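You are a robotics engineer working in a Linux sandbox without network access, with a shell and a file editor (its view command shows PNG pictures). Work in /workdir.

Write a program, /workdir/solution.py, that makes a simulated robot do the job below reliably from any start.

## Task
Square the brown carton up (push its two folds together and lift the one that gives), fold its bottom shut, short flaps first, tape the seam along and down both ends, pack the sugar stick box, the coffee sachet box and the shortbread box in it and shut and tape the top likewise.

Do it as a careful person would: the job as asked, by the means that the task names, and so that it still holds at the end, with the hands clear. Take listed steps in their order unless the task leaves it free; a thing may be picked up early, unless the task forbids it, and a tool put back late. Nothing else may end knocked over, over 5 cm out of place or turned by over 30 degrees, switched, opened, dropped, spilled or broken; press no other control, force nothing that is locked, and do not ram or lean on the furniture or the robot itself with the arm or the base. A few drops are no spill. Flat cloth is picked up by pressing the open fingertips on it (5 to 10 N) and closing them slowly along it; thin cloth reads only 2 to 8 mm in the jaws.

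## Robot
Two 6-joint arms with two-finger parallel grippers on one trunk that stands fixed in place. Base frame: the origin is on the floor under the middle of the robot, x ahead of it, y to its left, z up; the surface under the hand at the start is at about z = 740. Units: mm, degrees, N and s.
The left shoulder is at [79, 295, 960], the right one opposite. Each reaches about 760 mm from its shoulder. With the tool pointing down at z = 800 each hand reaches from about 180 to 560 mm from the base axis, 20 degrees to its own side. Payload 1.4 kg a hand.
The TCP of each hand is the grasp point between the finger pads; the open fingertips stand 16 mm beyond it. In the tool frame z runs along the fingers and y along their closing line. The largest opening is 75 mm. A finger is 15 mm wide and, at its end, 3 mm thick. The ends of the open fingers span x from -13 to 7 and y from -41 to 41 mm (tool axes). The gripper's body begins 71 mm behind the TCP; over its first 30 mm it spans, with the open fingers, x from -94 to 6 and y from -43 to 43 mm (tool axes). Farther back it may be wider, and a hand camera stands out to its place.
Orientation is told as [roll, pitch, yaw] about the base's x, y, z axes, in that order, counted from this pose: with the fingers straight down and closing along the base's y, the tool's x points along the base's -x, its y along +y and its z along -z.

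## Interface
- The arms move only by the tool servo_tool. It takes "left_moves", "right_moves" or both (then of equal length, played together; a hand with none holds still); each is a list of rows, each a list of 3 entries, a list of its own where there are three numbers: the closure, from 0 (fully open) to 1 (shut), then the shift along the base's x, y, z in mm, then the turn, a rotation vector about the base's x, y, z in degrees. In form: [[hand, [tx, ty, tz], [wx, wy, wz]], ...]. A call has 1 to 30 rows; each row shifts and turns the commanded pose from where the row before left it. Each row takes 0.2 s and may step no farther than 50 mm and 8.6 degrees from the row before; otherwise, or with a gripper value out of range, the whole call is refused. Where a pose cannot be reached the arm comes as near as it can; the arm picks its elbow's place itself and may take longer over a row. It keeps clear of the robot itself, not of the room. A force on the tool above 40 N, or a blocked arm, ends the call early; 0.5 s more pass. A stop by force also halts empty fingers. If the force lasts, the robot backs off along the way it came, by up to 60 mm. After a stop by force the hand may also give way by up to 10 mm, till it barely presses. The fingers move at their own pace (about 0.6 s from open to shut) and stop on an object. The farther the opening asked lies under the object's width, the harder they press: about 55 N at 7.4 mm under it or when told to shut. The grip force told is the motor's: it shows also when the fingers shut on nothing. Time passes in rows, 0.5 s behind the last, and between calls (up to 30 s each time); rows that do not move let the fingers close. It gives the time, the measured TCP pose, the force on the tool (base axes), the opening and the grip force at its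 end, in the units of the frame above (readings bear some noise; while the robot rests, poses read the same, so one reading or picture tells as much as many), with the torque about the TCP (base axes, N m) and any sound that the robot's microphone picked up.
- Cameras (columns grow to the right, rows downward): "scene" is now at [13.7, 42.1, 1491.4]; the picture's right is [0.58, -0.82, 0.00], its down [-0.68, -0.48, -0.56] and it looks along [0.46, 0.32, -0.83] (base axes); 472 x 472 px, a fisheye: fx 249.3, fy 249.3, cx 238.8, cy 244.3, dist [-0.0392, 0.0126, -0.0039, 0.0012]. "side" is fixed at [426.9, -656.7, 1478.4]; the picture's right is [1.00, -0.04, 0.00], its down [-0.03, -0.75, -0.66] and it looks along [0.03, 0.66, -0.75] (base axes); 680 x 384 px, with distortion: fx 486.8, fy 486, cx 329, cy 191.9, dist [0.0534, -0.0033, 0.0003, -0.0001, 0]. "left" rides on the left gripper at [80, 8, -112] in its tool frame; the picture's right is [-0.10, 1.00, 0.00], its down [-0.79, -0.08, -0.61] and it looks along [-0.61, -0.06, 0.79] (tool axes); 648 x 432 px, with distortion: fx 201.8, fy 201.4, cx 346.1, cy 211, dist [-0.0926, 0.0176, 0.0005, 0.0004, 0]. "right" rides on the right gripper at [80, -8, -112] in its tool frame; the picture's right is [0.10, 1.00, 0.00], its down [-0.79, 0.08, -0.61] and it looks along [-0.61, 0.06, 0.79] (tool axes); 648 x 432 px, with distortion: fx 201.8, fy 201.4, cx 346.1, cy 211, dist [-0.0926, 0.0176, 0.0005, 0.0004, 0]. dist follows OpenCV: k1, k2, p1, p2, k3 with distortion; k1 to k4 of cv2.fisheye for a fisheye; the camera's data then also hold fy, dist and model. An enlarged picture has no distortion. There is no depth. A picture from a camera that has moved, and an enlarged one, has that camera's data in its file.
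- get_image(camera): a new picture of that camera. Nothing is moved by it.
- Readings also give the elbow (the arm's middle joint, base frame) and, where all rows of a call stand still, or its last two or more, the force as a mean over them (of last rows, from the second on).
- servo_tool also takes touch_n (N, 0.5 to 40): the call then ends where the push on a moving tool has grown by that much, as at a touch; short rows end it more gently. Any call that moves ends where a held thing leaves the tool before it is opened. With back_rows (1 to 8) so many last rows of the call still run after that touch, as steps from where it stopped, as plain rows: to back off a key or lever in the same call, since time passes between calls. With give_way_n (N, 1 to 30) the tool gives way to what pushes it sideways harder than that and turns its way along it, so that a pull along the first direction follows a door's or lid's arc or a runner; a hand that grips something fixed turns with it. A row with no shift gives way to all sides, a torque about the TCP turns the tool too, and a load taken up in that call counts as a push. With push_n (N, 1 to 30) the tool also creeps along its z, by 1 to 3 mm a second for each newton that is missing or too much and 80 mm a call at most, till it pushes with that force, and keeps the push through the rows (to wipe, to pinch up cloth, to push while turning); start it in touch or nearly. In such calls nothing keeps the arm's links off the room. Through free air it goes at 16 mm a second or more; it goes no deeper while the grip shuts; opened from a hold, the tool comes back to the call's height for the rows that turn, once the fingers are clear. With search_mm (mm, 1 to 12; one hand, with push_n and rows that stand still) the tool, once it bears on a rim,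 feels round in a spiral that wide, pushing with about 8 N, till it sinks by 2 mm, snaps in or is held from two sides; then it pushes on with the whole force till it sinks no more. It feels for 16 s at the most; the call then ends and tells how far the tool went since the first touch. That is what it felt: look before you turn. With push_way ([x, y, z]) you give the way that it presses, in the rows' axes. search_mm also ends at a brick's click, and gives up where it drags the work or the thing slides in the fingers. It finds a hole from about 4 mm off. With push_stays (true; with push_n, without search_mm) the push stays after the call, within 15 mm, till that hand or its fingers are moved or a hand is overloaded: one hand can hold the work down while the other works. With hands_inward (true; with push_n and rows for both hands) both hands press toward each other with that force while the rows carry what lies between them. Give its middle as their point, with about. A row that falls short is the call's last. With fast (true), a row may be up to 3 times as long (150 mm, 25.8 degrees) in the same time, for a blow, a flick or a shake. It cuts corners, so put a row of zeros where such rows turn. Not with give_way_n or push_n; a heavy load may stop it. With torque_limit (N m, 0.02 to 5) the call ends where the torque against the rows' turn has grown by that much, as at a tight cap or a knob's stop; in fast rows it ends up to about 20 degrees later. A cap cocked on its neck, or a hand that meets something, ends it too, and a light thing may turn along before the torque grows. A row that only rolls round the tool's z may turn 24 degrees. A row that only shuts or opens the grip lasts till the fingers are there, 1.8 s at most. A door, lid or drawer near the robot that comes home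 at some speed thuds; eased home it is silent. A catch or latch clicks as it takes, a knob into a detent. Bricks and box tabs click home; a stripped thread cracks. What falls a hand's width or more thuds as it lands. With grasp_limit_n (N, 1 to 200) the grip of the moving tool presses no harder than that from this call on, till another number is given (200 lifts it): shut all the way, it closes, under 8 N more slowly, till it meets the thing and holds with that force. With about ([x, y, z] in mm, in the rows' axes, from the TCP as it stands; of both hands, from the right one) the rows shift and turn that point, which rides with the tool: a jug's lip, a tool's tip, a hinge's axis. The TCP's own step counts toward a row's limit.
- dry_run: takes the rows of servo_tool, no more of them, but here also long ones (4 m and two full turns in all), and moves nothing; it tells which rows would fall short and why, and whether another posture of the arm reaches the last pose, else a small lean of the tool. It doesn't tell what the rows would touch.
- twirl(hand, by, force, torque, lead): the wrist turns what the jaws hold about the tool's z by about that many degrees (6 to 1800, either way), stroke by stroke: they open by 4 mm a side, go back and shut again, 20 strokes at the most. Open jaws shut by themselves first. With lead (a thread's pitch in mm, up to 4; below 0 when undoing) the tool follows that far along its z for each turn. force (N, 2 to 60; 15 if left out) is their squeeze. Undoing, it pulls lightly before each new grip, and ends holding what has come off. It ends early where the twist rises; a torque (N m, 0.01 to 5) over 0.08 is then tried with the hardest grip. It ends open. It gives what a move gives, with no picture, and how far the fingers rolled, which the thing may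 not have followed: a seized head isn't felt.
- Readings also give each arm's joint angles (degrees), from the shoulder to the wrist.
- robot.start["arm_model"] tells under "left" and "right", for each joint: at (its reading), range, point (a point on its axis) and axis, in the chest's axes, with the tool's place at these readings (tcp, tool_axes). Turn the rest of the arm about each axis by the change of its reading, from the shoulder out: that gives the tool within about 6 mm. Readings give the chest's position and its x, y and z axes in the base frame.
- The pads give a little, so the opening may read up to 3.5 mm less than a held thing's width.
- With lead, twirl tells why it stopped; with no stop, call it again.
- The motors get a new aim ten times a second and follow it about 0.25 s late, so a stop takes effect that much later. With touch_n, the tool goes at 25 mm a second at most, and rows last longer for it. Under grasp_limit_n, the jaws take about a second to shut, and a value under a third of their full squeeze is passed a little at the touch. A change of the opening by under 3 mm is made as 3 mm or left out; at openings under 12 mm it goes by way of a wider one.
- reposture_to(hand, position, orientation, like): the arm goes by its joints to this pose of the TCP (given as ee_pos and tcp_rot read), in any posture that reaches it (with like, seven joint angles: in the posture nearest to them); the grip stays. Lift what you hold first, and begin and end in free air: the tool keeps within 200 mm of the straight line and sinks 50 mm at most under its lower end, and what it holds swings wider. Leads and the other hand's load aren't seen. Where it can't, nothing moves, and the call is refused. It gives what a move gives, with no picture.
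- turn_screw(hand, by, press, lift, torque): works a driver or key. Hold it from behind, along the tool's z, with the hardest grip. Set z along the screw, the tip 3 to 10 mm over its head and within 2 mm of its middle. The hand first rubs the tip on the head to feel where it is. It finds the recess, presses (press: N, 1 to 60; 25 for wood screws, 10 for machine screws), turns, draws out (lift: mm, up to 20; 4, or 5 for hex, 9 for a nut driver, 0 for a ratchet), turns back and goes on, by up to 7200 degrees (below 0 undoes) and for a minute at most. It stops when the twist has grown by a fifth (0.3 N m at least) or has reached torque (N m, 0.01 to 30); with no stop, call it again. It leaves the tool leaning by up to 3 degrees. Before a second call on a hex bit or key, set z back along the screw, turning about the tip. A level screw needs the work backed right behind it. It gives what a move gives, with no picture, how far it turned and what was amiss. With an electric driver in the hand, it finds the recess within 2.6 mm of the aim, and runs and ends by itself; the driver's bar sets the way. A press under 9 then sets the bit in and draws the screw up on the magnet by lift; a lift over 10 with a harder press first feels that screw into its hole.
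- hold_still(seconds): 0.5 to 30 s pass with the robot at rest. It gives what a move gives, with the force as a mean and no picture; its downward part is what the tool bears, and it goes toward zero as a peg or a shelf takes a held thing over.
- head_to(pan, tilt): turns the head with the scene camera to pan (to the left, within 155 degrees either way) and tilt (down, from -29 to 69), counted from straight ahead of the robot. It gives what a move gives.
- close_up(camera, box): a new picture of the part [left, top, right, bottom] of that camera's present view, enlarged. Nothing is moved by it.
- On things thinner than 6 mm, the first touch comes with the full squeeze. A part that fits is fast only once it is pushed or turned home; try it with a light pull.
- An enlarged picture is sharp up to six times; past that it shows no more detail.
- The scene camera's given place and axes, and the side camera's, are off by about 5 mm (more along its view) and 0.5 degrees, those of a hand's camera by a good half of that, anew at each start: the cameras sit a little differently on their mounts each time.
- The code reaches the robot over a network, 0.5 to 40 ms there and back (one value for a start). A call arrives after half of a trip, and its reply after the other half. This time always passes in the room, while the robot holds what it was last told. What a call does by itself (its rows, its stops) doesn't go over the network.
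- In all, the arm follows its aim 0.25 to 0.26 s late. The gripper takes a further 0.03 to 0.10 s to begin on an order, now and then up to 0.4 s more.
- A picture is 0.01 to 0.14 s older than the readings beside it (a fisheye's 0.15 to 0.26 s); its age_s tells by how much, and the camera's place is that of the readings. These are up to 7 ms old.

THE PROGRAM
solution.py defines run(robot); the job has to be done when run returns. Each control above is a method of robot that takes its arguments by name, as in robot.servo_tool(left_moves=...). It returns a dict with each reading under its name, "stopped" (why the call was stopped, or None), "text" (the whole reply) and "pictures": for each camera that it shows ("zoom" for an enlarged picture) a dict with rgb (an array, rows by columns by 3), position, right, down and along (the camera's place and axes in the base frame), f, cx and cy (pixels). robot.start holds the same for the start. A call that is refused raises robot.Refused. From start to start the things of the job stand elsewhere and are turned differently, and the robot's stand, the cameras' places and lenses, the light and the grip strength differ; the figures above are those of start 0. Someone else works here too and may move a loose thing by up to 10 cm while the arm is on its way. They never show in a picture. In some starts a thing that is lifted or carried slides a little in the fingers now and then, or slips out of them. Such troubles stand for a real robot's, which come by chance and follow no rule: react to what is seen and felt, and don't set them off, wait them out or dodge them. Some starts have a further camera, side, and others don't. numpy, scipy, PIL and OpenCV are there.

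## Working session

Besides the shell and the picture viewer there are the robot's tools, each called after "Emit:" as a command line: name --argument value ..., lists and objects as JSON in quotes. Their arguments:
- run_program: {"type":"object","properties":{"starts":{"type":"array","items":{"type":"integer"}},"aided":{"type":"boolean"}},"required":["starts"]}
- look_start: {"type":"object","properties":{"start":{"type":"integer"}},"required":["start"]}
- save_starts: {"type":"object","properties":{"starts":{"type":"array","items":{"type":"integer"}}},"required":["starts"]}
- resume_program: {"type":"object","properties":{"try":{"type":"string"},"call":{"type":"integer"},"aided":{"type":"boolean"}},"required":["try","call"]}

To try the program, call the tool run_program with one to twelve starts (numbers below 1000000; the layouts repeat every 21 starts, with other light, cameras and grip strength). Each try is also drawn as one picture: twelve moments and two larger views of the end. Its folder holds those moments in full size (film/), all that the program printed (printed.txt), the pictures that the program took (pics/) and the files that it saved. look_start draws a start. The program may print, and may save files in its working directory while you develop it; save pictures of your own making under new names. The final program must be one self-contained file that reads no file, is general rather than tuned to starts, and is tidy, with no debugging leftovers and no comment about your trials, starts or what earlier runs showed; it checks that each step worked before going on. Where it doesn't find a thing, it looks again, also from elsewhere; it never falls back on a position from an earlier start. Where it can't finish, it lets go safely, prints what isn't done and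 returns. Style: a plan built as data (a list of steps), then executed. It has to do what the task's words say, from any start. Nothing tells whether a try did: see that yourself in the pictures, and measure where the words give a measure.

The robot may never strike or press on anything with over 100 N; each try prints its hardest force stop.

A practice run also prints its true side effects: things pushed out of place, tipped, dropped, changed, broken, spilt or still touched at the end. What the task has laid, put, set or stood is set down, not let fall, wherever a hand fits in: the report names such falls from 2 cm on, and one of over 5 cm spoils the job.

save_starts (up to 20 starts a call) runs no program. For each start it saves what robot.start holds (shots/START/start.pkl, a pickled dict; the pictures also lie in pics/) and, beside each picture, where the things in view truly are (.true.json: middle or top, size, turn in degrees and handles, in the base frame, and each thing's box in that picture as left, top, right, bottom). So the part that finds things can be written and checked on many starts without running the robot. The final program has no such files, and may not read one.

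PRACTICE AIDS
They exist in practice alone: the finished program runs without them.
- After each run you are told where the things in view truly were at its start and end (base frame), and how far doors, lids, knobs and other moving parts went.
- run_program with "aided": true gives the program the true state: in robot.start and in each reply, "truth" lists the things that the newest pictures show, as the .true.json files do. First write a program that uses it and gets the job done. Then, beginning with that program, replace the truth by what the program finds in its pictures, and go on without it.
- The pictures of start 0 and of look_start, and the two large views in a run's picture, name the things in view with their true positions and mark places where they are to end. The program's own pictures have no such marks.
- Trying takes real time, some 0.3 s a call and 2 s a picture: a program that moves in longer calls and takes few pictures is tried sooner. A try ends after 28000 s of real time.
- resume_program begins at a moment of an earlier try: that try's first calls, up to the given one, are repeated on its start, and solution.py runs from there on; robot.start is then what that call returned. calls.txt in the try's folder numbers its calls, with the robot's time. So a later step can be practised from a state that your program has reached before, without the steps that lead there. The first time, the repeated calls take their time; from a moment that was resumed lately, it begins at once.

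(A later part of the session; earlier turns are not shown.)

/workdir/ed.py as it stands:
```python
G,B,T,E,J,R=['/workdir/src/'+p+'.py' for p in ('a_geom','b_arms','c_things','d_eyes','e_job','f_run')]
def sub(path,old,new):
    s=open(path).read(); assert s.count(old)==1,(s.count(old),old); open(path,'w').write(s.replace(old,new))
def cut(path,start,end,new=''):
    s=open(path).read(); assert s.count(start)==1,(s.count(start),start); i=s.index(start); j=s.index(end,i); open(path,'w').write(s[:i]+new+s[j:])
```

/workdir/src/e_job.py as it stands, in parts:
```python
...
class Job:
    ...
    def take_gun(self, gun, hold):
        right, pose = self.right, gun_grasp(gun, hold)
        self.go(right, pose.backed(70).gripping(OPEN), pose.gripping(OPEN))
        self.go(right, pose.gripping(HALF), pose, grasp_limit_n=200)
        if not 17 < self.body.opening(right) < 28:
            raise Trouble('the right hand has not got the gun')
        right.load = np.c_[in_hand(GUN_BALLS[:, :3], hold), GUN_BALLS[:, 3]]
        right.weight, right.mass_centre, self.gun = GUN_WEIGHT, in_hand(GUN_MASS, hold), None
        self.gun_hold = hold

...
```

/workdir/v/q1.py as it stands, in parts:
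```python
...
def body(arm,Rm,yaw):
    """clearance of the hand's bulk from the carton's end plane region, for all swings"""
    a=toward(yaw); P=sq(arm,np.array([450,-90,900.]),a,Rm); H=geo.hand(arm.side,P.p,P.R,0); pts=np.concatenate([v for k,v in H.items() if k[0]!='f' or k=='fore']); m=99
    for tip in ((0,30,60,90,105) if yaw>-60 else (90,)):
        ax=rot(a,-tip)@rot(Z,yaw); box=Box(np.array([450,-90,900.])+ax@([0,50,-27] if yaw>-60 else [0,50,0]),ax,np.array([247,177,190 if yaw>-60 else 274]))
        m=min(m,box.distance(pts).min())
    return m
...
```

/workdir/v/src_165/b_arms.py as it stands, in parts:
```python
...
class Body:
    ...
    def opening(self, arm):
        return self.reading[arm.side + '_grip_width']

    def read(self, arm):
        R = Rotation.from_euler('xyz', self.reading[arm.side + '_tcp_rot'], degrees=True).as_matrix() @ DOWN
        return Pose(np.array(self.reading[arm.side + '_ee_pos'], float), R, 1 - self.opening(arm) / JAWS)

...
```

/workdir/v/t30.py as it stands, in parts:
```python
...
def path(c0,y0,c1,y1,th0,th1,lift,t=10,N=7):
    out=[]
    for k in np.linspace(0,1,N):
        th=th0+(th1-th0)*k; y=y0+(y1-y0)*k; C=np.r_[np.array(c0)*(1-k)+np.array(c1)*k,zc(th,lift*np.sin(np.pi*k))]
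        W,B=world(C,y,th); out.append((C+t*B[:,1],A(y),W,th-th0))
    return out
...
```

```bash
cd /workdir; cat src/d_eyes.py
```

```text
# ---------------------------------------------------------------- seeing

# log(red / green) and log(green / blue) of each material, less those of the table's wood
COLOURS = {'wood': (0, 0), 'card': (.08, .09), 'grey': (-.12, -.23), 'blue': (-.5, -.62), 'green': (-.55, .13),
           'red': (.65, -.13), 'orange': (.27, .52)}
GOODS_COLOURS = dict(zip(GOODS, ('blue', 'red', 'green')))
WHOLE_TABLE = on_table(530, -70, 0, (620, 1250, 10))
GOODS_SIDE = on_table(520, 150, 0, (660, 900, 60))
SHELF_EDGES = (-77.5, 163.5), 432.0, 857.0
TURNS = range(-180, 180, 15)


def climb(score, start, steps, rounds=200):
    """The parameters near a start at which a score is highest, and that score."""
    simplex = np.asarray(start, float) + np.r_[np.zeros((1, len(steps))), np.diag(steps)]
    best = minimize(lambda p: -score(p), start, method='Nelder-Mead',
                    options=dict(initial_simplex=simplex, xatol=.25, fatol=np.inf, maxfev=rounds))
    return best.x, -best.fun


def prevailing(colours):
    """The mean tone of the densest half of some colours, and their median light."""
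    middle = np.median(colours, 0)
    for _ in range(5):
        middle[:2] = colours[np.argsort((colours - middle) ** 2 @ [1, 1, .02])[:len(colours) // 2], :2].mean(0)
    return middle


@dataclass
class Room:
    front: float
    left: float
    fixtures: list


class View:
    """An enlarged picture of the head camera, and the material that each of its pixels shows."""

    def __init__(self, picture, mount, wood=None, balls=()):
        self.given = picture['position'], np.c_[picture['right'], picture['down'], picture['along']]
        self.middle, self.focal = np.array([picture['cx'], picture['cy']]), picture['f']
        red, green, blue = cv2.split(np.log(cv2.GaussianBlur(picture['rgb'].astype(np.float32), (0, 0), 1.1) + 3))
        self.light, self.tone = green, np.dstack([red - green, green - blue])
        self.wood, self.balls = wood, balls
        self.remount(mount)

    def remount(self, mount):
        """Allow for the camera's shift and turn on its mount."""
        position, axes = self.given
        self.position, self.axes = position + axes @ mount[:3], axes @ turned(mount[3:])

    def ride(self, hand, error):
        """Allow for the error of the hand that the camera rides on."""
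        (position, axes), turn = self.given, turned(error[3:])
        self.position, self.axes = hand.p + error[:3] + turn @ (position - hand.p), turn @ axes
        return self

    def colours(self, solids):
        return np.dstack([self.tone, self.light])[self.cover(solids) > 0].astype(float)

    def pixels(self, points):
        local = (points - self.position) @ self.axes
        return self.middle + self.focal * local[..., :2] / local[..., 2:]

    def ahead(self, solids):
        """What lies of some solids before the camera."""
        parts = [solid[(solid - self.position) @ self.axes[:, 2] > 40] for solid in solids]
        return [part for part in parts if len(part)]

    def at_height(self, pixels, z):
        rays = np.insert((pixels - self.middle) / self.focal, 2, 1, -1) @ self.axes.T
        return self.position + rays * (z - self.position[2]) / rays[..., 2:]

    def sample(self, image, points):
        return cv2.remap(image.astype(np.float32), self.pixels(points).astype(np.float32), None, cv2.INTER_LINEAR)

    def cover(self, solids):
        """The pixels that convex solids, each given by its corners, take up."""
        mask = np.zeros(self.light.shape, np.uint8)
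        for solid in solids:
            cv2.fillConvexPoly(mask, cv2.convexHull((self.pixels(solid) * 16).astype(np.int32)), 1, shift=4)
        return mask

    @cached_property
    def material(self):
        return np.argmin([((self.tone - self.wood[:2] - colour) ** 2).sum(2) for colour in COLOURS.values()], 0)

    def shows(self, *materials):
        return np.isin(self.material, [list(COLOURS).index(name) for name in materials])

    def dark(self):
        return self.shows('grey', 'wood') & (self.light < self.wood[2] - .55)

    def white(self):
        return self.shows('grey') & (self.light > self.wood[2] - .1) & ~self.hidden

    def paper(self):
        """The pixels that show white paper and the drawings on it."""
        return cv2.morphologyEx(np.uint8(self.white()), cv2.MORPH_CLOSE, np.ones((int(self.focal / 14) | 1,) * 2)) > 0

    @cached_property
    def hidden(self):
        """The pixels that show the robot's arms."""
        near = np.zeros(self.light.shape, np.uint8)
        for ball in self.balls:
            depth = (ball[:3] - self.position) @ self.axes[:, 2]
            if depth > 40:
                cv2.circle(near, self.pixels(ball[:3]).astype(int), int(1.25 * (ball[3] + 12) * self.focal / depth), 1, -1)
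        return cv2.dilate(near & (self.shows('grey') | self.dark()), np.ones((5, 5))) > 0

    def cardness(self):
        """From -1 on wood to 1 on card, which is a little redder for its yellowness."""
        redness = np.clip((self.tone - self.wood[:2]) @ [1, -.45] / .019 - 1, -1, 1)
        redness = np.where(self.light < self.wood[2] - .6, np.maximum(redness, 0), redness)
        return np.select([self.hidden, self.shows('grey'), self.shows('wood', 'card') & ~self.paper()], [0, -1, redness], 0)

    def colouring(self, *materials):
        """1 on these materials and the print on them, 0 on grey and on the arms, and -1 elsewhere."""
        colour = np.array(COLOURS[materials[0]])
        faint = self.shows('wood', 'card', 'orange') & ((self.tone - self.wood[:2]) @ colour > .3 * colour @ colour)
        mask = cv2.morphologyEx(np.uint8(self.shows(*materials) | faint), cv2.MORPH_CLOSE, np.ones((7, 7)))
        return np.select([mask > 0, self.shows('grey') | self.hidden], [1.0, 0], -1)

    def total(self, evidence, solids):
        mask = self.cover(solids)
        return cv2.mean(evidence, mask)[0] * cv2.countNonZero(mask)

    def patches(self, mask, z, most=3):
        """The middles and headings, at a height, of the largest patches of a mask that lie over the table."""
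        mask = cv2.morphologyEx(mask.astype(np.uint8), cv2.MORPH_CLOSE, np.ones((3, 3)))
        outlines = cv2.findContours(cv2.morphologyEx(mask, cv2.MORPH_OPEN, np.ones((5, 5))), cv2.RETR_EXTERNAL, cv2.CHAIN_APPROX_NONE)[0]
        found = []
        for outline in sorted(outlines, key=cv2.contourArea, reverse=True):
            middle, sides, angle = cv2.minAreaRect(self.at_height(outline[:, 0], z)[:, :2].astype(np.float32))
            if WHOLE_TABLE.distance(np.array([*middle, TABLE])) < 60:
                found.append([*middle, angle + 90 * (sides[0] < sides[1])])
        return found[:most]

    def fit(self, worth, outline, starts, steps, guess=None):
        """The parameters at which an outline is worth the most evidence, and that evidence; None if it is too little.

        A guess stands as long as the picture shows nothing against it."""
        stake = 0 if guess is None else .006 * self.cover(outline(guess)).sum()

        def score(parameters):
            stray = 0 if guess is None else min(np.linalg.norm(np.subtract(parameters, guess) / steps), 6)
            return worth(outline(parameters)) - stake * stray

        tries = [climb(score, start, 2 * np.array(steps), 20 * len(steps)) for start in starts + [guess] if start is not None]
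        if not tries:
            return None, 0
        best, total = climb(score, max(tries, key=lambda found: found[1])[0], steps)
        area = self.cover(outline(best)).sum()
        if total > .15 * area:
            return best, total
        if guess is not None and self.total(1.0 * self.hidden, outline(guess)) > .5 * area and score(guess) > -.05 * area:
            return guess, 0
        return None, 0

    def upper_face(self, carton):
        """Whether the carton shows its shaded inside, a wall or tape on top; None if that is hidden."""
        corners = np.concatenate([panel.points() for panel in carton.panels()])
        middle = (corners.max(0) + np.r_[corners.min(0)[:2], corners[:, 2].max()]) / 2
        grid = middle + np.array([[(u, n, 0) for n in range(-65, 66, 5)] for u in range(-100, 101, 10)]) @ rot(Z, carton.yaw).T
        seen = self.sample(self.shows('card', 'wood', 'orange') & ~self.hidden, grid) > .5
        if seen.mean() < .3:
            return None
        if np.median(self.sample(self.light, grid)[seen]) < self.wood[2] - .38:
            return 'inside'
        redness = self.sample(self.tone[..., 0], grid)
        return 'tape' if np.median(np.median(redness[:, 10:17], 1) - np.median(redness[:, np.r_[-3:3]], 1)) > .08 else 'wall'

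    def bare(self, carton, spots):
        """The length that shows no tape, told from spots of the seam 10 mm apart: tape is redder than the card beside it."""
        seam, card = (np.median(self.sample(self.tone[..., 0], np.array([[carton.on_top(u, n, t) for n in across] for u, t in spots])), 1)
                      for across in (range(-10, 11, 2), (-60, -55, -50, 50, 55, 60)))
        print('   tint', (100 * (seam - card)).round())  #D
        return 10 * int((seam < card + .06).sum())

    def hand_error(self, hand, things, guess, reach):
        """A better guess at the error of the hand with this camera, and its covariance.

        It is told from the evidence within some reach of the things' outlines."""
        certainty, pull = np.diag(np.repeat([30.0, 8], 3) ** -2), np.zeros(6)
        for evidence, solids in things:
            corners, mask = np.concatenate(solids), self.ride(hand, guess).cover(solids)
            rim = np.nonzero(cv2.morphologyEx(mask, cv2.MORPH_GRADIENT, np.ones((3, 3))))
            mask = np.float32(mask) * 2 - 1
            soft, sure, wrong = (cv2.blur(image, (2 * reach + 1,) * 2) for image in (mask, abs(evidence), evidence - abs(evidence) * mask))
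            pixels, rise = np.c_[rim[::-1]], np.c_[tuple(cv2.Scharr(soft, -1, *way)[rim] for way in ((1, 0), (0, 1)))] * sure[rim][:, None] / 32
            points = self.at_height(pixels, corners[:, 2].mean())
            slopes = np.array([((self.ride(hand, guess + step).pixels(points) - pixels) * rise).sum(1) for step in np.eye(6)]) * reach / 50
            # a thing's own place is only known so well
            lever, extent = hand.p - corners.mean(0), max(corners.std(0).max(), 20)
            sway = np.r_[np.eye(3, 6), np.c_[np.cross(np.eye(3), lever), np.degrees(np.eye(3))] / extent]
            trusted = np.linalg.solve(np.eye(6) + slopes @ slopes.T @ sway.T @ sway * 2, slopes)
            certainty, pull = certainty + trusted @ slopes.T, pull + trusted @ wrong[rim] * reach / 50
        return guess - np.linalg.solve(certainty, pull), np.linalg.inv(certainty)


class Eyes:
    """Finds things by laying their outlines over the head camera's pictures."""

    def __init__(self, body):
        self.body, self.mount = body, np.zeros(6)
        self.wide = self.wood = None

    def face(self, pan):
        self.body.call('head_to', pan=pan, tilt=52)
        self.wide = self.body.call('get_image', camera='scene')['pictures']['scene']

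    def look(self, points):
        """An enlarged picture that takes in some points."""
        wide = self.wide
        local = (points - wide['position']) @ np.c_[wide['right'], wide['down'], wide['along']]
        flat = local[:, :2] / local[:, 2:]
        corners = (flat.min(0) + flat.max(0)) / 2 + np.array([[-1], [1]]) * max(np.ptp(flat, axis=0).max() / 2, .17)
        off = np.linalg.norm(corners, axis=1, keepdims=True)
        box = np.clip([wide['cx'], wide['cy']] + wide['f'] * corners * np.arctan(off) / off, 0, len(wide['rgb']) - 1)
        picture = self.body.call('close_up', camera='scene', box=box.astype(int).ravel().tolist())['pictures']['zoom']
        return View(picture, self.mount, self.wood, self.body.balls())

    def learn_wood(self):
        """Take the table's colour, which all other colours are told against."""
        patch = on_table(500, 200, 0, (260, 460, 1)).points()
        self.wood = prevailing(self.look(patch).colours([patch]))

    def calibrate(self):
        """Find how the camera sits on its mount from the edges of the robot's own shelf."""
        (rear, front), half, top = SHELF_EDGES
        sightings = []
        for side in (-1, 1):
            view = self.look(np.array([[x, y * side, top] for x in (rear - 30, front + 30) for y in (80, half + 30)]))
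            lengthwise, crosswise = np.outer(np.arange(90, half - 25, 6), side * Y), np.outer(np.arange(rear + 20, front - 15, 3), X)
            for outward, reach, places in ((X, front, lengthwise), (-X, -rear, lengthwise), (side * Y, half, crosswise)):
                lines = places[:, None] + top * Z + (reach + np.arange(-34, 34, .5))[:, None] * outward
                rise = cv2.GaussianBlur(np.gradient(view.sample(view.light + 2 * view.tone[..., 1], lines), axis=1), (5, 3), 0)
                rise = cv2.GaussianBlur(rise, (0, 1), 3)
                peaks = (rise > .022) & (rise == cv2.dilate(rise, np.ones((1, 9))))
                rows, at = np.arange(len(lines)), peaks.argmax(1)
                plain = at > 10
                sightings.append((view, outward, reach, view.pixels(lines[rows, at][plain])))

        def misfit(mount):
            errors = list(mount / [4, 4, 8, .4, .4, .4])
            for view, outward, reach, pixels in sightings:
                view.remount(mount)
                errors += [np.median(half) / 1.5 for half in np.array_split(view.at_height(pixels, top) @ outward - reach, 2) if len(half) > 5]
            return errors

        self.mount = least_squares(misfit, np.zeros(6), loss='soft_l1', f_scale=2).x

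    def hand_view(self, arm):
        """What a hand's camera sees, free of distortion."""
        picture = self.body.call('get_image', camera=arm.side)['pictures'][arm.side]
        lens = np.array([[picture['f'], 0, picture['cx']], [0, picture['fy'], picture['cy']], [0, 0, 1]])
        maps = cv2.initUndistortRectifyMap(lens, np.array(picture['dist']), None, np.array([[300, 0, 420], [0, 300, 300], [0, 0, 1.0]]),
                                           (840, 600), cv2.CV_32F)
        view = View(dict(picture, rgb=cv2.remap(picture['rgb'], *maps, cv2.INTER_CUBIC), f=300, cx=420, cy=300), np.zeros(6))
        hand = self.body.read(arm)
        return view.ride(hand, arm.error(arm.inverse(hand)))

    @staticmethod
    def calibrate_hand(arm, views, hands, carton, goods, gun):
        """Find an arm's errors from where its camera saw the things lie; gives how well their outlines then fit."""
        spots = on_table(480, 0, 0, (260, 800, 0)).points(16)
        spots = spots[np.min([box.distance(spots) for box in [gun, *goods.values(), *carton.panels()]], 0) > 30, None]
        wood = prevailing(np.concatenate([view.colours(view.ahead(spots)) for view in views]))
        fingers = cv2.dilate(np.uint8(np.percentile([view.light for view in views], 75, 0) < wood[2] - .45), np.ones((7, 7))) > 0
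        sights, postures = [], [arm.inverse(hand) for hand in hands]
        for view in views:
            view.wood, view.hidden = wood, fingers
            things = [(view.cardness(), [panel.points(5) for panel in carton.panels()]),
                      (view.colouring('red', 'orange'), gun_outline(gun.centre, gun.axes)),
                      *[(view.colouring(GOODS_COLOURS[name]), [box.points()]) for name, box in goods.items()]]
            sights.append([(np.float32(evidence * ~fingers), view.ahead(solids)) for evidence, solids in things if view.ahead(solids)])
        for reach in np.repeat([32, 16, 8, 4], 4):
            arm.learn(postures, *zip(*[view.hand_error(hand, things, arm.error(q), reach)
                                       for view, hand, things, q in zip(views, hands, sights, postures)]))
        return np.divide(*np.sum([[view.total(evidence, solids), view.total(abs(evidence), solids)]
                                  for view, things in zip(views, sights) for evidence, solids in things], 0))

    def room(self):
        """The table's front and left edges, and the instruction sheet that stands on it."""
        view = self.look(on_table(560, 50, 0, (760, 1200, 10)).points())

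        def extent(start, way, along):
            grid = start + np.arange(0, 300, 4)[:, None, None] * way + along[None]
            wooden = view.shows('wood', 'card') & (view.light > self.wood[2] - .3)
            return start + 4 * way * np.argmax(np.r_[view.sample(wooden, grid).mean(1) < .3, True])

        front = extent(np.array([420, 0, TABLE]), -X, np.outer(np.arange(-400, 400, 10), Y))[0]
        left = extent(np.array([front, 330, TABLE]), Y, np.outer(np.arange(40, 300, 5), X))[1]
        white = cv2.GaussianBlur(np.float32(view.white()), (0, 0), 1)
        rim = np.array([(-1, k, 0) for k in np.linspace(-1, 1, 30)] + [(-k, side, 0) for k in np.linspace(0, 1, 10) for side in (-1, 1)])

        def contrast(place):
            sheet = easel(*place)
            inside, outside = view.sample(white, sheet.centre + (rim * (sheet.size / 2 + [[[-6]], [[14]]])) @ sheet.axes.T).mean(1)
            return inside - outside

        start = max(product(np.arange(front + 250, front + 700, 12), range(-450, 300, 25), (-14, -7, 0, 7, 14)), key=contrast)
        place, plainness = climb(contrast, start, (8, 12, 3))
        return Room(front, left, [easel(*place, 170)] if plainness > .25 else [])

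    def carton(self, guess, anywhere):
        """The carton, which is flat if there is no guess. An open one may have been tipped over or stood up."""
        view = self.look((WHOLE_TABLE if anywhere else on_table(guess.x, guess.y, 0, (480, 480, 180))).points())
        evidence, found = view.cardness(), []
        kinds = [guess, *guess.tumbled()] if guess else [Carton(0, 0, -90, 90, 2)]
        for kind in kinds:
            in_sight = not kind.tip or not view.total(1.0 * view.hidden, [panel.points() for panel in kind.panels()])
            names = ['x', 'y', 'yaw'] + ['corner'] * (kind.corner > 30 and not kind.floored and not kind.flaps['front'] and in_sight)

            def posed(parameters):
                return replace(kind, **dict(zip(names, map(float, parameters))))

            patches = view.patches(evidence > 0, kind.centre[2], 1)
            if kind.corner < 30:
                starts = [[x, y, wrapped(yaw + 90, 180) - 90] for x, y, yaw in patches]
            else:
                starts = [[x, y, kind.yaw + turn, 90][:len(names)] for x, y, _ in patches for turn in (0, -35, 35)]
            best, total = view.fit(partial(view.total, evidence), lambda p: [panel.points() for panel in posed(p).panels()], starts,
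                                   (6, 6, 3, 4)[:len(names)], [getattr(kind, name) for name in names] if kind is guess else None)
            if best is not None:
                face, due = view.upper_face(posed(best)), 'tape' if kind.taped else 'wall' if kind.tip else 'inside'
                found.append((face == due or (face is None and kind is guess), total, posed(best)))
        return max(found, key=lambda option: option[:2])[2] if found else None

    def shows_folded(self, carton):
        """Whether the left flap lies shut: if it does not, the shaded inside shows in its place."""
        view = self.look(on_table(carton.x, carton.y, 0, (480, 480, 180)).points())
        grid = np.array([[carton.on_top(u, n, -4) for n in range(0, 51, 5)] for u in range(-100, -49, 5)])
        print('   folded', np.percentile(view.sample(view.light - self.wood[2], grid), (25, 50, 75)).round(2).tolist(), view.sample(view.hidden, grid).mean().round(2))  #D
        return view.sample((view.light < self.wood[2] - .42) & ~view.hidden, grid).mean() < .5

    def bare_top(self, carton):
        """How much of the seam, along the top and down the left end, shows no tape."""
        view = self.look(on_table(carton.x, carton.y, carton.yaw, (LENGTH + 40, WIDTH + 40, 2 * (carton.centre[2] - TABLE) + 50)).points())
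        return view.bare(carton, [(u, 0) for u in range(-110, 111, 10)] + [(-LENGTH / 2 - BOARD, -down) for down in range(10, 51, 10)])

    def bare_end(self, carton, arm):
        """How much of the right end, which only a hand's camera can see, shows no tape."""
        return self.hand_view(arm).bare(carton, [(LENGTH / 2 + BOARD, -down) for down in range(12, 43, 10)])

    def shows_inside(self, carton, name):
        """Whether a box is to be seen through the open top of the carton."""
        mouth = Box(carton.at(t=LONG_HINGE + FLAP), carton.axes, np.array([LENGTH, WIDTH, 0]) * .9).points()
        view = self.look(np.r_[mouth, mouth - 100 * Z])
        area = view.cover([on_table(carton.x, carton.y, carton.yaw, (*GOODS[name][:2], 0)).points()]).sum()
        print('   inside', name, round(view.total(1.0 * view.shows(GOODS_COLOURS[name]), [mouth]) / area, 2))  #D
        return view.total(1.0 * view.shows(GOODS_COLOURS[name]), [mouth]) > .15 * area

    def goods(self, guesses, carton, anywhere):
        """The named boxes, lying on the table, if all of them are found. The carton may hide them."""
        view = self.look(GOODS_SIDE.points() if anywhere else
                         np.concatenate([on_table(*box.centre[:2], 0, (340, 340, 40)).points() for box in guesses.values()]))
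        view.hidden |= view.cover([panel.points() for panel in carton.panels()]) > 0
        goods, side = {}, view.cover([GOODS_SIDE.points()])
        for name, guess in guesses.items():
            evidence, size = view.colouring(GOODS_COLOURS[name]) * side, GOODS[name]
            best, _ = view.fit(partial(view.total, evidence), lambda p: [on_table(*p, size).points()],
                               view.patches(evidence > 0, TABLE + size[2] / 2), (3, 3, 4), guess and place_of(guess))
            if best is None:
                return None
            goods[name] = on_table(*best, size)
        return goods

    def gun(self, guess, others, fallen, anywhere):
        """The gun, face up on the table or, if it may have fallen, any way up. Other things may hide it."""
        view = self.look((WHOLE_TABLE if anywhere else on_table(*guess.centre[:2], 0, (440, 440, 50))).points())
        clear, found = view.cover([box.points() for box in others]) == 0, []
        colour, redness = view.colouring('red', 'orange') * clear, (1.0 * view.shows('red') - view.shows('orange')) * clear
        metal = (.5 * (view.shows('grey') & ~view.hidden) - view.shows('red', 'orange')) * clear - colour - redness
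        self.fits = {}  #D
        # each patch may be the roll or the handle
        marks = [(np.array([x, y, 0]), GUN_ROLL - part) for name, part in (('orange', GUN_ROLL), ('red', GUN_HANDLE))
                 for x, y, _ in view.patches(view.shows(name) & clear, TABLE + 45)]

        def worth(parts):
            return view.total(colour, parts) + view.total(redness, parts[2:]) + view.total(metal, parts[4:])

        for bank, turns in [(0, [TURNS])] + [(180, [TURNS]), (90, [TURNS, TURNS])] * fallen:
            def outline(parameters):
                gun = resting_gun(bank, *parameters)
                return gun_outline(gun.centre, gun.axes, view.position)

            starts = []
            for mark, lever in marks:
                options = [[*(mark + resting_gun(bank, 0, 0, *turn).axes @ lever)[:2], *turn] for turn in product(*turns)]
                starts += sorted(options, key=lambda start: -worth(outline(start)))[:2 * len(turns)]
            known = [*(guess.centre + guess.axes @ GUN_ROLL)[:2], heading(guess.axes[:, 0])] if guess and bank == 0 else None
            best, total = view.fit(worth, outline, starts, [4] * (2 + len(turns)), known)
            if best is not None:
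                found.append((total, resting_gun(bank, *best)))
                self.fits[bank] = total, total / view.cover(outline(best)).sum()  #D
        return max(found, key=lambda option: option[0])[1] if found else None

    def roller(self, hand, point, axes, height):
        """The place of the held gun's roller, known to be at a height, and the gun's axes."""
        view = self.look(np.array([point - 80 * Z, hand.p + 50 * Z]))
        stroke = np.zeros((201, 201), np.uint8)
        half = np.subtract(*view.pixels(np.array([point, point + 40 * Z]))).astype(int)
        cv2.line(stroke, 100 - half, 100 + half, 1)
        # closing along the gun bridges the gleam on the tape
        framed = np.pad(view.colouring('red', 'orange'), 100, constant_values=-1)
        evidence = cv2.morphologyEx(framed, cv2.MORPH_CLOSE, stroke)[100:-100, 100:-100]

        def posed(p):
            return np.array([p[0], p[1], height]), turned(p[2:]) @ axes

        def outline(p):
            place, turned_axes = posed(p)
            return gun_outline(place - turned_axes @ GUN_ROLLER, turned_axes)

        def score(p):
            place, turned_axes = posed(p)
            stray = (place + turned_axes @ (GUN_GRIP - GUN_ROLLER) - hand.p) @ turned_axes / [10, 4, 8]
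            return view.total(evidence, outline(p)) - 40 * (stray @ stray + ((p[2:] / [5, 5, 2]) ** 2).sum())

        best = np.r_[point[:2], 0, 0, 0]
        for step in (8, 4, 2):
            best, total = climb(score, best, step * np.array([1, 1, .4, .4, .4]), 300)
        return posed(best) if total > .25 * view.cover(outline(best)).sum() else None
```

```bash
cd /workdir; cat src/b_arms.py; cat src/c_things.py
```

```text
# ---------------------------------------------------------------- the arms

JOINT_STOPS = np.array([[-148, -88, 14, -88, 2, -118.0], [173, 118, 175, 88, 178, 118]])
# an elbow that is nearly straight sways, so the last of its range is left unused
JOINT_LOW, JOINT_HIGH = JOINT_STOPS[0] + [0, 0, 17, 0, 0, 0], JOINT_STOPS[1]
JOINT_STIFFNESS = np.array([80, 80, 80, 15, 12, 10.0])
UPPER_ARM, FOREARM, WRIST_LINK = 264.0, np.array([245.0, 0.0, 60.0]), 74.0
WRIST_TO_TCP = np.array([44.0, 0.0, 166.3])
FLANGE = np.array([[0, 0, 1.0], [0, 1, 0], [-1, 0, 0]])
SHELF = Box(np.array([0, 0, 835.0]), np.eye(3), np.array([310, 1000, 44]))
TABLE_TOP = Box(np.array([700, 0, TABLE - 50]), np.eye(3), np.array([1040, 3000, 100]))


def likeness(q, others):
    """How alike the errors of an arm are at some joint angles and at others."""
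    return np.exp(-.5 * (((q - others) / [45, 65, 65, 50, 80, 130]) ** 2).sum(-1))


class Arm:
    """Kinematics, errors, softness and bulk of one arm, and what it was last told."""

    def __init__(self, side):
        self.side, self.sign = side, -1 if side == 'left' else 1
        self.base = np.array([60, -300.0 * self.sign, 960])
        self.pose = self.aim = None
        self.adrift = False
        self.offsets, self.postures, self.bumps = np.zeros(6), np.zeros((1, 6)), np.zeros((1, 6))
        self.unload()

    def unload(self):
        self.load, self.weight, self.mass_centre = np.zeros((0, 4)), 0.0, np.zeros(3)

    def chain(self, q):
        """The TCP's place and axes as they are read, and each joint's place and axis."""
        R = rot(Z, self.sign * q[0])
        places, axes = [self.base, self.base + R @ [20, 0, 0]], [self.sign * Z] + [R[:, 1]] * 3
        for angle, link in ((q[1], UPPER_ARM * Z), (q[2] - 90, FOREARM), (q[3], WRIST_LINK * X)):
            R = R @ rot(Y, angle)
            places.append(places[-1] + R @ link)
        axes.append(-self.sign * R[:, 2])
        R = R @ rot(Z, -self.sign * (q[4] - 90))
        axes.append(self.sign * R[:, 0])
        R = R @ rot(X, self.sign * q[5]) @ FLANGE
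        return places[-1] + R @ WRIST_TO_TCP, R, np.array(places + places[-1:]), np.array(axes)

    def jacobian(self, q):
        """The TCP's shift and turn for a degree of each joint."""
        p, _, places, axes = self.chain(q)
        return np.c_[np.radians(np.cross(axes, p - places)), axes].T

    def learn(self, postures, errors, spreads):
        """Model the hand's errors, measured at some postures, as offsets of the joints and a smooth rest."""
        self.postures, rest = np.array(postures), np.repeat([25, .8], 3)
        J = np.concatenate([self.jacobian(q) for q in postures])
        spread = 3 * J @ J.T + np.kron(likeness(self.postures[:, None], self.postures), np.diag(rest)) + block_diag(*spreads)
        weights = np.linalg.solve(spread, np.ravel(errors))
        self.offsets, self.bumps = 3 * J.T @ weights, weights.reshape(-1, 6) * rest

    def error(self, q):
        """The shift and turn from where the hand is read to where it truly is."""
        return self.jacobian(q) @ self.offsets + likeness(q, self.postures) @ self.bumps

    def pose_at(self, q, grip):
        return Pose(*self.chain(q)[:2], grip).moved(self.error(q))

    def joints(self, pose):
        """Joint angles that truly give a pose."""
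        q = self.inverse(pose)
        for _ in range(2):
            q = self.inverse(pose.moved(-self.error(q)))
        return q

    def inverse(self, pose):
        """Joint angles at which a pose is read; beyond reach, the elbow's angle falls below its range."""
        wrist = pose.p - pose.R @ WRIST_TO_TCP - self.base
        swing = heading(wrist)
        M = rot(Z, -swing) @ pose.R @ FLANGE.T
        pitch = wrapped(np.degrees(np.arctan2(-M[2, 0], M[0, 0])) - 60) + 60
        c, s = cos_sin(pitch)
        out, up = np.hypot(*wrist[:2]) - 20 - WRIST_LINK * c, wrist[2] + WRIST_LINK * s
        fore, span = np.linalg.norm(FOREARM), np.hypot(out, up)
        bend = np.arccos(np.clip((span ** 2 - UPPER_ARM ** 2 - fore ** 2) / (2 * UPPER_ARM * fore), -1, 1))
        lift = np.degrees(np.arctan2(out, up) - np.arctan2(fore * np.sin(bend), UPPER_ARM + fore * np.cos(bend)))
        elbow = np.degrees(bend + np.arctan2(FOREARM[2], FOREARM[0])) - max(0.0, span - UPPER_ARM - fore)
        return np.array([self.sign * swing, lift, elbow, pitch + 90 - lift - elbow,
                         90 - self.sign * np.degrees(np.arcsin(np.clip(M[1, 0], -1, 1))),
                         self.sign * np.degrees(np.arctan2(-M[1, 2], M[1, 1]))])

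    def margin(self, pose):
        """Degrees left to the nearest joint limit."""
        q = self.joints(pose)
        return np.minimum(q - JOINT_LOW, JOINT_HIGH - q).min()

    def closest(self, pose):
        """Joint angles within their ranges that come closest to a pose, and how far they miss it."""
        def miss(q):
            near = self.pose_at(q, pose.grip)
            return np.r_[near.p - pose.p + (near.R - pose.R) @ TIP, 1.5 * turn_between(pose.R, near.R)]

        q = self.joints(pose)
        if (q > JOINT_LOW + 3).all() and (q < JOINT_HIGH - 3).all():
            return q, 0.0
        fit = least_squares(miss, np.clip(q, JOINT_LOW + 4, JOINT_HIGH - 4), bounds=(JOINT_LOW + 3, JOINT_HIGH - 3), max_nfev=20)
        return fit.x, np.linalg.norm(fit.fun)

    def nearest(self, pose):
        """Joint angles that give a pose, or nearly."""
        q, miss = self.closest(pose)
        if miss > 25:
            raise Trouble(f'the {self.side} hand cannot reach {pose.p.round()}')
        return q

    def command(self, pose):
        """The aim beyond a pose that makes the soft joints exert the pose's wrench there."""
        q = self.nearest(pose)
        torque = np.r_[np.degrees(pose.wrench[:3]) / 1000, pose.wrench[3:]] @ self.jacobian(q)
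        q = np.clip(q + np.degrees(torque / JOINT_STIFFNESS), *JOINT_STOPS + [[1], [-1]])
        return Pose(*self.chain(q)[:2], pose.grip)

    def firmly(self, pose, force, at=TIP, stretch=88.0):
        """A pose that exerts a force, or as much of it as the arm can without counting as blocked."""
        give = np.linalg.norm(self.command(pose.pushing(force / 2, at)).p - self.command(pose).p) * 2
        return pose.pushing(force * stretch / max(give, stretch), at)

    def bearing(self, pose):
        return pose.pushing(self.weight * Z, self.mass_centre)

    def eased(self, pose, spot=np.zeros(3), spare=8.0):
        """The pose, tilted outward about a spot of the hand as far as it takes to reach it."""
        axis = np.cross(pose.p - self.base, Z)
        options = [placed(pose.p + pose.R @ spot, rot(axis, tilt) @ pose.R, spot, pose.grip) for tilt in range(0, 60, 2)]
        return next((option for option in options if self.margin(option) > spare), pose)

    def balls(self, q, grip):
        """Balls (x, y, z, radius) that cover the hand, its load and the arm."""
        pose, places = self.pose_at(q, grip), self.chain(q)[2]
        half = JAWS * (1 - grip) / 2
        finger = [(0, 1, 9, 8), (-8, 3, -8, 13), (-4, 4, -33, 12), (-35, 6, -33, 19), (-4, 4, -58, 12),
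                  (-45, 5, -58, 21), (-80, 3, -60, 13)]
        hand = [(x, side * (half + y), z, r) for x, y, z, r in finger for side in (-1, 1)]
        hand += [(x, y, -86, 20) for x in (-78, -44, -10) for y in (-27, 0, 27)]
        hand += [(-44, 0, -130, 33), (88, -8 * self.sign, -122, 21), (35, 0, -130, 14)]
        hand = np.r_[np.array(hand, float), self.load]
        elbow, bend, wrist = places[2:5]
        links = [(*wrist, 45), (*bend, 45)] + [(*(bend + (elbow - bend) * k), 42) for k in (.25, .5, .75, 1)]
        return np.r_[np.c_[pose.p + hand[:, :3] @ pose.R.T, hand[:, 3]], links]

    def gaps(self, path, grip, boxes, others=()):
        """How far the arm keeps, at each of some joint angles, from its base, each box, each group of other balls and the axis it swings about."""
        balls = np.array([self.balls(q, grip) for q in path])
        centres, radii = balls[..., :3], balls[..., 3]
        offset = centres - self.base
        column = np.hypot(np.maximum(np.hypot(offset[..., 0], offset[..., 1]) - 62, 0), np.maximum(offset[..., 2] - 30, 0))
        gaps = [column] + [box.distance(centres) for box in [SHELF, TABLE_TOP, *boxes]]
        gaps += [(np.linalg.norm(centres[:, :, None] - group[:, :3], axis=-1) - group[:, 3]).min(-1) - 25 for group in others]
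        wrist_out = [(self.chain(q)[2][4] - self.base) @ toward(self.sign * q[0]) for q in path]
        return np.c_[(np.array(gaps) - radii).min(-1).T, np.array(wrist_out) - 50]


def joint_line(start, end, step=4.0):
    return np.linspace(start, end, int(abs((end - start) * [2, 2, 1.5, 1, 1, .7]).max() / step) + 2)


def find_route(start, end, clear):
    """Joint angles from start to end, by a few random detours if the direct way is not clear."""
    if clear(start, end):
        return [start, end]
    random = np.random.default_rng(0)
    trees = [[[start]], [[end]]]
    for attempt in range(600):
        grown, other = trees[attempt % 2], trees[1 - attempt % 2]
        branch = grown[random.integers(len(grown)) if attempt % 4 > 1 else 0]
        aim = other[0][0] if random.random() < .5 else branch[-1]
        via = branch[-1] + (aim - branch[-1]) * random.random() + random.normal(size=6) * random.uniform(4, 25)
        via = np.clip(via, JOINT_LOW + 8, JOINT_HIGH - 8)
        if not clear(branch[-1], via):
            continue
        grown.append(branch + [via])
        for meeting in sorted(other, key=lambda b: np.linalg.norm(b[-1] - via))[:2]:
            if clear(via, meeting[-1]):
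                route = (grown[-1] + meeting[::-1])[::1 if attempt % 2 == 0 else -1]
                for i in range(len(route) - 2, 0, -1):
                    if clear(route[i - 1], route[i + 1]):
                        del route[i]
                return route
    return None


class Body:
    """Moves the two arms and keeps the latest readings."""

    def __init__(self, robot):
        self.robot, self.reading, self.sounds = robot, robot.start, ''
        self.left, self.right = self.arms = Arm('left'), Arm('right')
        for arm in self.arms:
            self.resync(arm, 1 - self.opening(arm) / JAWS)

    def call(self, name, **arguments):
        try:
            reply = getattr(self.robot, name)(**arguments)
        except self.robot.Refused as refusal:
            raise Trouble(f'{name} was refused ({refusal})') from None
        if 'left_ee_pos' in reply:
            self.reading = reply
        self.sounds += ''.join(line for line in reply['text'].split('\n') if 'heard' in line)
        return reply

    def opening(self, arm):
        return self.reading[arm.side + '_grip_width']

    def read(self, arm):
        R = Rotation.from_euler('xyz', self.reading[arm.side + '_tcp_rot'], degrees=True).as_matrix() @ DOWN
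        return Pose(np.array(self.reading[arm.side + '_ee_pos'], float), R, 1 - self.opening(arm) / JAWS)

    def measured(self, arm):
        hand = self.read(arm)
        return hand.moved(arm.error(arm.inverse(hand)))

    def balls(self):
        return np.concatenate([arm.balls(arm.inverse(self.read(arm)), self.read(arm).grip) for arm in self.arms])

    def resync(self, arm, grip):
        grip = float(np.clip(grip, 0, 1))
        arm.pose, arm.aim, arm.adrift = self.measured(arm).gripping(grip), self.read(arm).gripping(grip), True

    def stay(self, name, **arguments):
        """Make a call that is to leave both hands where they are, and bring them back if it is stopped."""
        poses = {arm: [arm.pose] for arm in self.arms}
        if self.call(name, **arguments)['stopped']:
            for arm in self.arms:
                self.resync(arm, arm.aim.grip)
            self.move(poses)

    def wait(self, seconds):
        self.stay('hold_still', seconds=seconds)

    def anchor(self, arm):
        """Tell a hand its aim outright: rows only add to it, and after a stop it is known but roughly."""
        arm.adrift = False
        with suppress(Trouble):
            self.stay('reposture_to', hand=arm.side, position=arm.aim.p.tolist(), like=self.reading[arm.side + '_joint angles'],
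                      orientation=Rotation.from_matrix(arm.aim.R @ DOWN).as_euler('xyz', degrees=True).tolist())

    def play(self, paths, step, turn, options):
        """Play the lists of poses in paths together; gives why it ended early, if it did, and at which pose."""
        rows, aims, stage = {arm: [] for arm in paths}, {arm: [arm.aim] for arm in paths}, []
        for i in range(max(map(len, paths.values()))):
            goals = {arm: arm.command(path[min(i, len(path) - 1)]) for arm, path in paths.items()}
            steps = {arm: (goal.p - aims[arm][-1].p, turn_between(aims[arm][-1].R, goal.R)) for arm, goal in goals.items()}
            count = int(max(max(np.linalg.norm(d) / step, np.linalg.norm(w) / turn) for d, w in steps.values())) + 1
            stage += [i] * count
            for arm, (d, w) in steps.items():
                for _ in range(count):
                    rows[arm].append([float(goals[arm].grip), (d / count).tolist(), (w / count).tolist()])
                    aims[arm].append(Pose(aims[arm][-1].p + d / count, turned(w / count) @ aims[arm][-1].R, goals[arm].grip))
        for first in range(0, len(stage), 30):
            reply = self.call('servo_tool', **{arm.side + '_moves': rows[arm][first:first + 30] for arm in paths}, **options)
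            row = re.search(r'row (\d+)', reply['stopped'] or '')
            last = min(first + (int(row[1]) if row else 30), len(stage))
            for arm in paths:
                arm.aim = aims[arm][last]
            if reply['stopped'] or 'out of reach' in reply['text']:
                for arm in self.arms if reply['stopped'] else paths:
                    self.resync(arm, arm.aim.grip)
                return reply['stopped'] or 'a pose was out of reach', stage[last - 1]
        for arm, path in paths.items():
            arm.pose = path[-1]
        return None, None

    def move(self, paths, step=20.0, turn=7.0, **options):
        """Lead arms through their lists of poses, going on once, more slowly, after a stop.

        A stop relaxes both arms, so an idle one has to take up its push again."""
        idle = {arm: [arm.pose] for arm in self.arms if arm not in paths and arm.pose.wrench.any()}
        for pace in (step, step * .6):
            reason, stage = self.play(paths, pace, turn, options)
            if not reason:
                return
            if idle:
                self.play(idle, 20, 7, {})
            if 'left the tool' in reason:
                raise Slipped('the held thing has left the fingers')
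            paths = {arm: path[min(stage + ('reach' in reason), len(path) - 1):] for arm, path in paths.items()}
        raise Trouble(reason)

    def go(self, arm, *path, **options):
        self.move({arm: path}, **options)

    def route(self, arm, origin, goal, boxes):
        """Poses that take an arm from one pose to another, clear of the boxes and of the other arm."""
        other = self.arms[arm is self.left]
        others = [other.balls(q, other.aim.grip) for q in (other.inverse(other.aim), other.nearest(other.pose))]
        others.append(np.array([[*other.base + height * Z, 70] for height in (-50, 30)]))
        start, end, grip = arm.nearest(origin), arm.nearest(goal), min(origin.grip, goal.grip)
        at_ends = arm.gaps([start, end], grip, boxes, others)

        def clear(room, a, b):
            line = joint_line(a, b)
            need = (at_ends - 2 + abs(line[:, None] - [start, end]).max(-1, keepdims=True) / 2).min(1)
            return (arm.gaps(line, grip, boxes, others) > np.minimum(need, room)).all()

        corners = find_route(start, end, partial(clear, 22)) or find_route(start, end, partial(clear, 10))
        if corners is None:
            raise Trouble(f'no clear way for the {arm.side} hand')
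        poses = [arm.pose_at(q, goal.grip) for a, b in zip(corners, corners[1:]) for q in joint_line(a, b, 7)[1:]]
        return [arm.bearing(pose) for pose in poses[:-1] + [goal]]

    def travel(self, arm, goals, boxes):
        self.go(arm, *[pose for leg in zip([arm.pose, *goals], goals) for pose in self.route(arm, *leg, boxes)], step=35, turn=8.4)
        if arm.adrift:
            self.anchor(arm)


# ---------------------------------------------------------------- the goods and the tape gun

GOODS = {'sugar stick box': (125, 52, 36), 'coffee sachet box': (115, 54, 40), 'shortbread box': (135, 50, 34)}
GOODS_WEIGHT = 2.2
GUN_SIZE = np.array([307, 125, 58.0])
GUN_HANDLE, GUN_GRIP, GUN_ROLL, GUN_ROLLER, GUN_MASS = np.array([[-88, -19, 0], [-45, -19, 0], [37, 9.5, 0], [141.5, -50.5, 0], [30, 0, -3]])
GUN_WEIGHT, ROLL_RADIUS, ROLLER_RADIUS = 4.0, 53.0, 12.0
GUN_BALLS = np.array([(37 + 26 * c, 9.5 + 26 * s, 0, 32) for c, s in map(cos_sin, range(0, 360, 60))]
                     + [(u, -19, 0, 17) for u in (-138, -108, -78)] + [(130, -40, 0, 28), (100, -30, 0, 30)])
FROM_BEHIND = rot(Y, -47) @ DOWN
FROM_AHEAD = rot(Y, -15) @ pointing(-Z, X)
GUN_HOLDS = FROM_BEHIND, rot(Y, -20) @ DOWN, FROM_AHEAD, rot(Y, 18) @ pointing(-Z, X)


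def on_table(x, y, yaw, size):
    return Box(np.array([x, y, TABLE + size[2] / 2]), rot(Z, yaw), np.array(size, float))


def easel(x, y, yaw, depth=0):
    """The instruction sheet, which leans back from the middle of its lower edge, with some depth of its stand."""
    axes, size = rot(Z, yaw) @ rot(Y, -60), np.array([297, 420, depth])
    return Box(np.array([x, y, TABLE]) + axes @ (size * [.5, 0, -.5]), axes, size)


def place_of(box):
    return [*box.centre[:2], heading(box.axes[:, 0])]


def resting_gun(bank, x, y, yaw, spin=0.0):
    """The gun with its roll at a place: face up (bank 0), face down (180), or on edge (90) and spun about the roll."""
    axes = rot(Z, yaw) @ rot(X, bank) @ rot(Z, spin)
    return Box(np.array([x, y, TABLE + (ROLL_RADIUS if bank == 90 else GUN_SIZE[2] / 2)]) - axes @ GUN_ROLL, axes, GUN_SIZE)


def drum(middle, radius, faces=(-24, 28)):
    return np.array([middle + [radius * c, radius * s, w] for c, s in map(cos_sin, range(0, 360, 18)) for w in faces])


GUN_PARTS = [drum(GUN_ROLL, ROLL_RADIUS), np.r_[drum(GUN_ROLLER, ROLLER_RADIUS), drum(np.array([48, -42, 0]), 1)],
             Box(GUN_HANDLE, np.eye(3), np.array([130, 20, 28])).points()]
GUN_FACE = [drum(GUN_ROLL, 33, [28])]
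GUN_BACK = [drum(GUN_ROLL, 33, [-24]), np.array([(u, v, -28) for u, v in ((-37, 17), (59, 27), (138, -41), (131, -51), (-37, -40))])]


def gun_outline(centre, axes, eye=None):
    """The roll, the tape from it round the roller, and the handle; seen from a place, also the roll's core and the plate, if it shows."""
    side = [] if eye is None else GUN_FACE if (eye - centre) @ axes[:, 2] > 0 else GUN_BACK
    return [centre + part @ axes.T for part in GUN_PARTS + side]


def face_up(gun, turn=0.0):
    """The gun as it would lie face up with its grip where it is, turned about that. Face down, the plate bars the usual grip."""
    axes, grip = rot(Z, heading(gun.axes[:, 0]) + turn), GUN_GRIP if gun.axes[2, 2] > 0 else GUN_HANDLE
    return Box(gun.centre + gun.axes @ grip - axes @ GUN_GRIP, axes, gun.size)


def gun_grasp(gun, hold):
    return Pose(gun.centre + gun.axes @ GUN_GRIP, gun.axes @ hold)


def gun_room(gun, boxes):
    """How far the gun keeps from some boxes."""
    balls = gun.centre + GUN_BALLS[:, :3] @ gun.axes.T
    return min((box.distance(balls) - GUN_BALLS[:, 3]).min() for box in boxes)


def in_hand(points, hold):
    """Points of the gun in the axes of the hand that holds it."""
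    return (points - GUN_GRIP) @ hold


def hanging(draw, lean):
    """The gun's axes, roller down, with its handle leaning toward the way it is drawn."""
    c, s = cos_sin(lean)
    u, v = -Z * c - draw * s, Z * s - draw * c
    return np.c_[u, v, np.cross(u, v)]
```

```bash
cd /workdir; python3 - <<'E'
from ed import *
sub(J,"""        if not 17 < self.body.opening(right) < 28:
            raise""","""        if not 17 < self.body.opening(right) < 28:
            self.gun = None
            raise""")
E
cat v/rt.py; cat dry3.py; time python3 -c "import sys; sys.path.insert(0,'/workdir'); exec(open('v/rt.py').read())" 17
```

```text
import dry2
from dry2 import *
M.print=lambda *a,**k:None
dry2.CHECK=False
_route=Body.route; R=[]
def route(s,arm,o,g,b):
    P=_route(s,arm,o,g,b); f=sys._getframe(1); names=[]
    while f:
        if f.f_code.co_filename=='sol' and f.f_code.co_name not in('travel','<listcomp>'): names.append(f.f_code.co_name)
        f=f.f_back
    pts=np.array([o.p]+[p.p for p in P]); R.append((names[0],arm.side[0],len(arm.load)>0,round(pts[:,2].max()-max(o.p[2],g.p[2])),round(pts[:,2].max()),round(np.linalg.norm(np.diff(pts,axis=0),axis=1).sum()),round(np.linalg.norm(o.p-g.p)))); return P
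Body.route=route; Body.move=dry2._move
for S in map(int,sys.argv[1:]):
    job,r=newjob(S); R.clear()
    for i,st in enumerate(M.PLAN):
        if i in(1,2): continue
        try: st.action(job)
        except Trouble as e: print(S,st.name,'TROUBLE',e); break
    print(S,*[f'{n}{"*" if l else ""}/{s}+{up}:{L}/{d}' for n,s,l,up,top,L,d in R if l and (up>15 or n=="put_in")])
"""compact per-step worst values: dry3.py START dx dy dyaw"""
import dry2
from dry2 import *
M.print=lambda *a,**k:None
def run(S,first=3):
    job,r=newjob(S); out={}
    for i,st in enumerate(M.PLAN):
        if i in(1,2): continue
        try: st.action(job)
        except Trouble as e: print(S,st.name,'TROUBLE',e); return
        W={}
        for w,x,hit in LOG:
            for k,v in x.items():
                if k!='err' and v[0]<{'m':4,'gap':20,'body':5,'gun':15,'handle':20,'sheet':18,'card':8,'lying':10}[k] and v<W.get(k,((999,),))[0]: W[k]=(v,w.split('<')[-1])
        LOG.clear()
        if W: print(' ',i,st.name[:22],*[f'{k}{v}@{w}'.replace("'",'').replace(' ','') for k,(v,w) in W.items()])
if __name__=='__main__':
    for a in [a for a in sys.argv if '=' in a]: sys.argv.remove(a); k,v=a.split('='); M.PLACES[k][1]=eval(v); print(a,end=' ')
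    for S in sys.argv[1:]: print('==',S); run(int(S))
17 lift_gun*/r+310:684/32 rest_gun*/r+280:629/32 put_in*/l+0:168/165 put_in*/l+15:322/309 put_in*/l+0:163/161 put_in*/l+5:346/331 put_in*/l+0:168/167 put_in*/l+24:335/320 lift_gun*/r+310:684/32 rest_gun*/r+280:629/32
real	0m8.782s
user	0m8.831s
sys	0m0.088s
```

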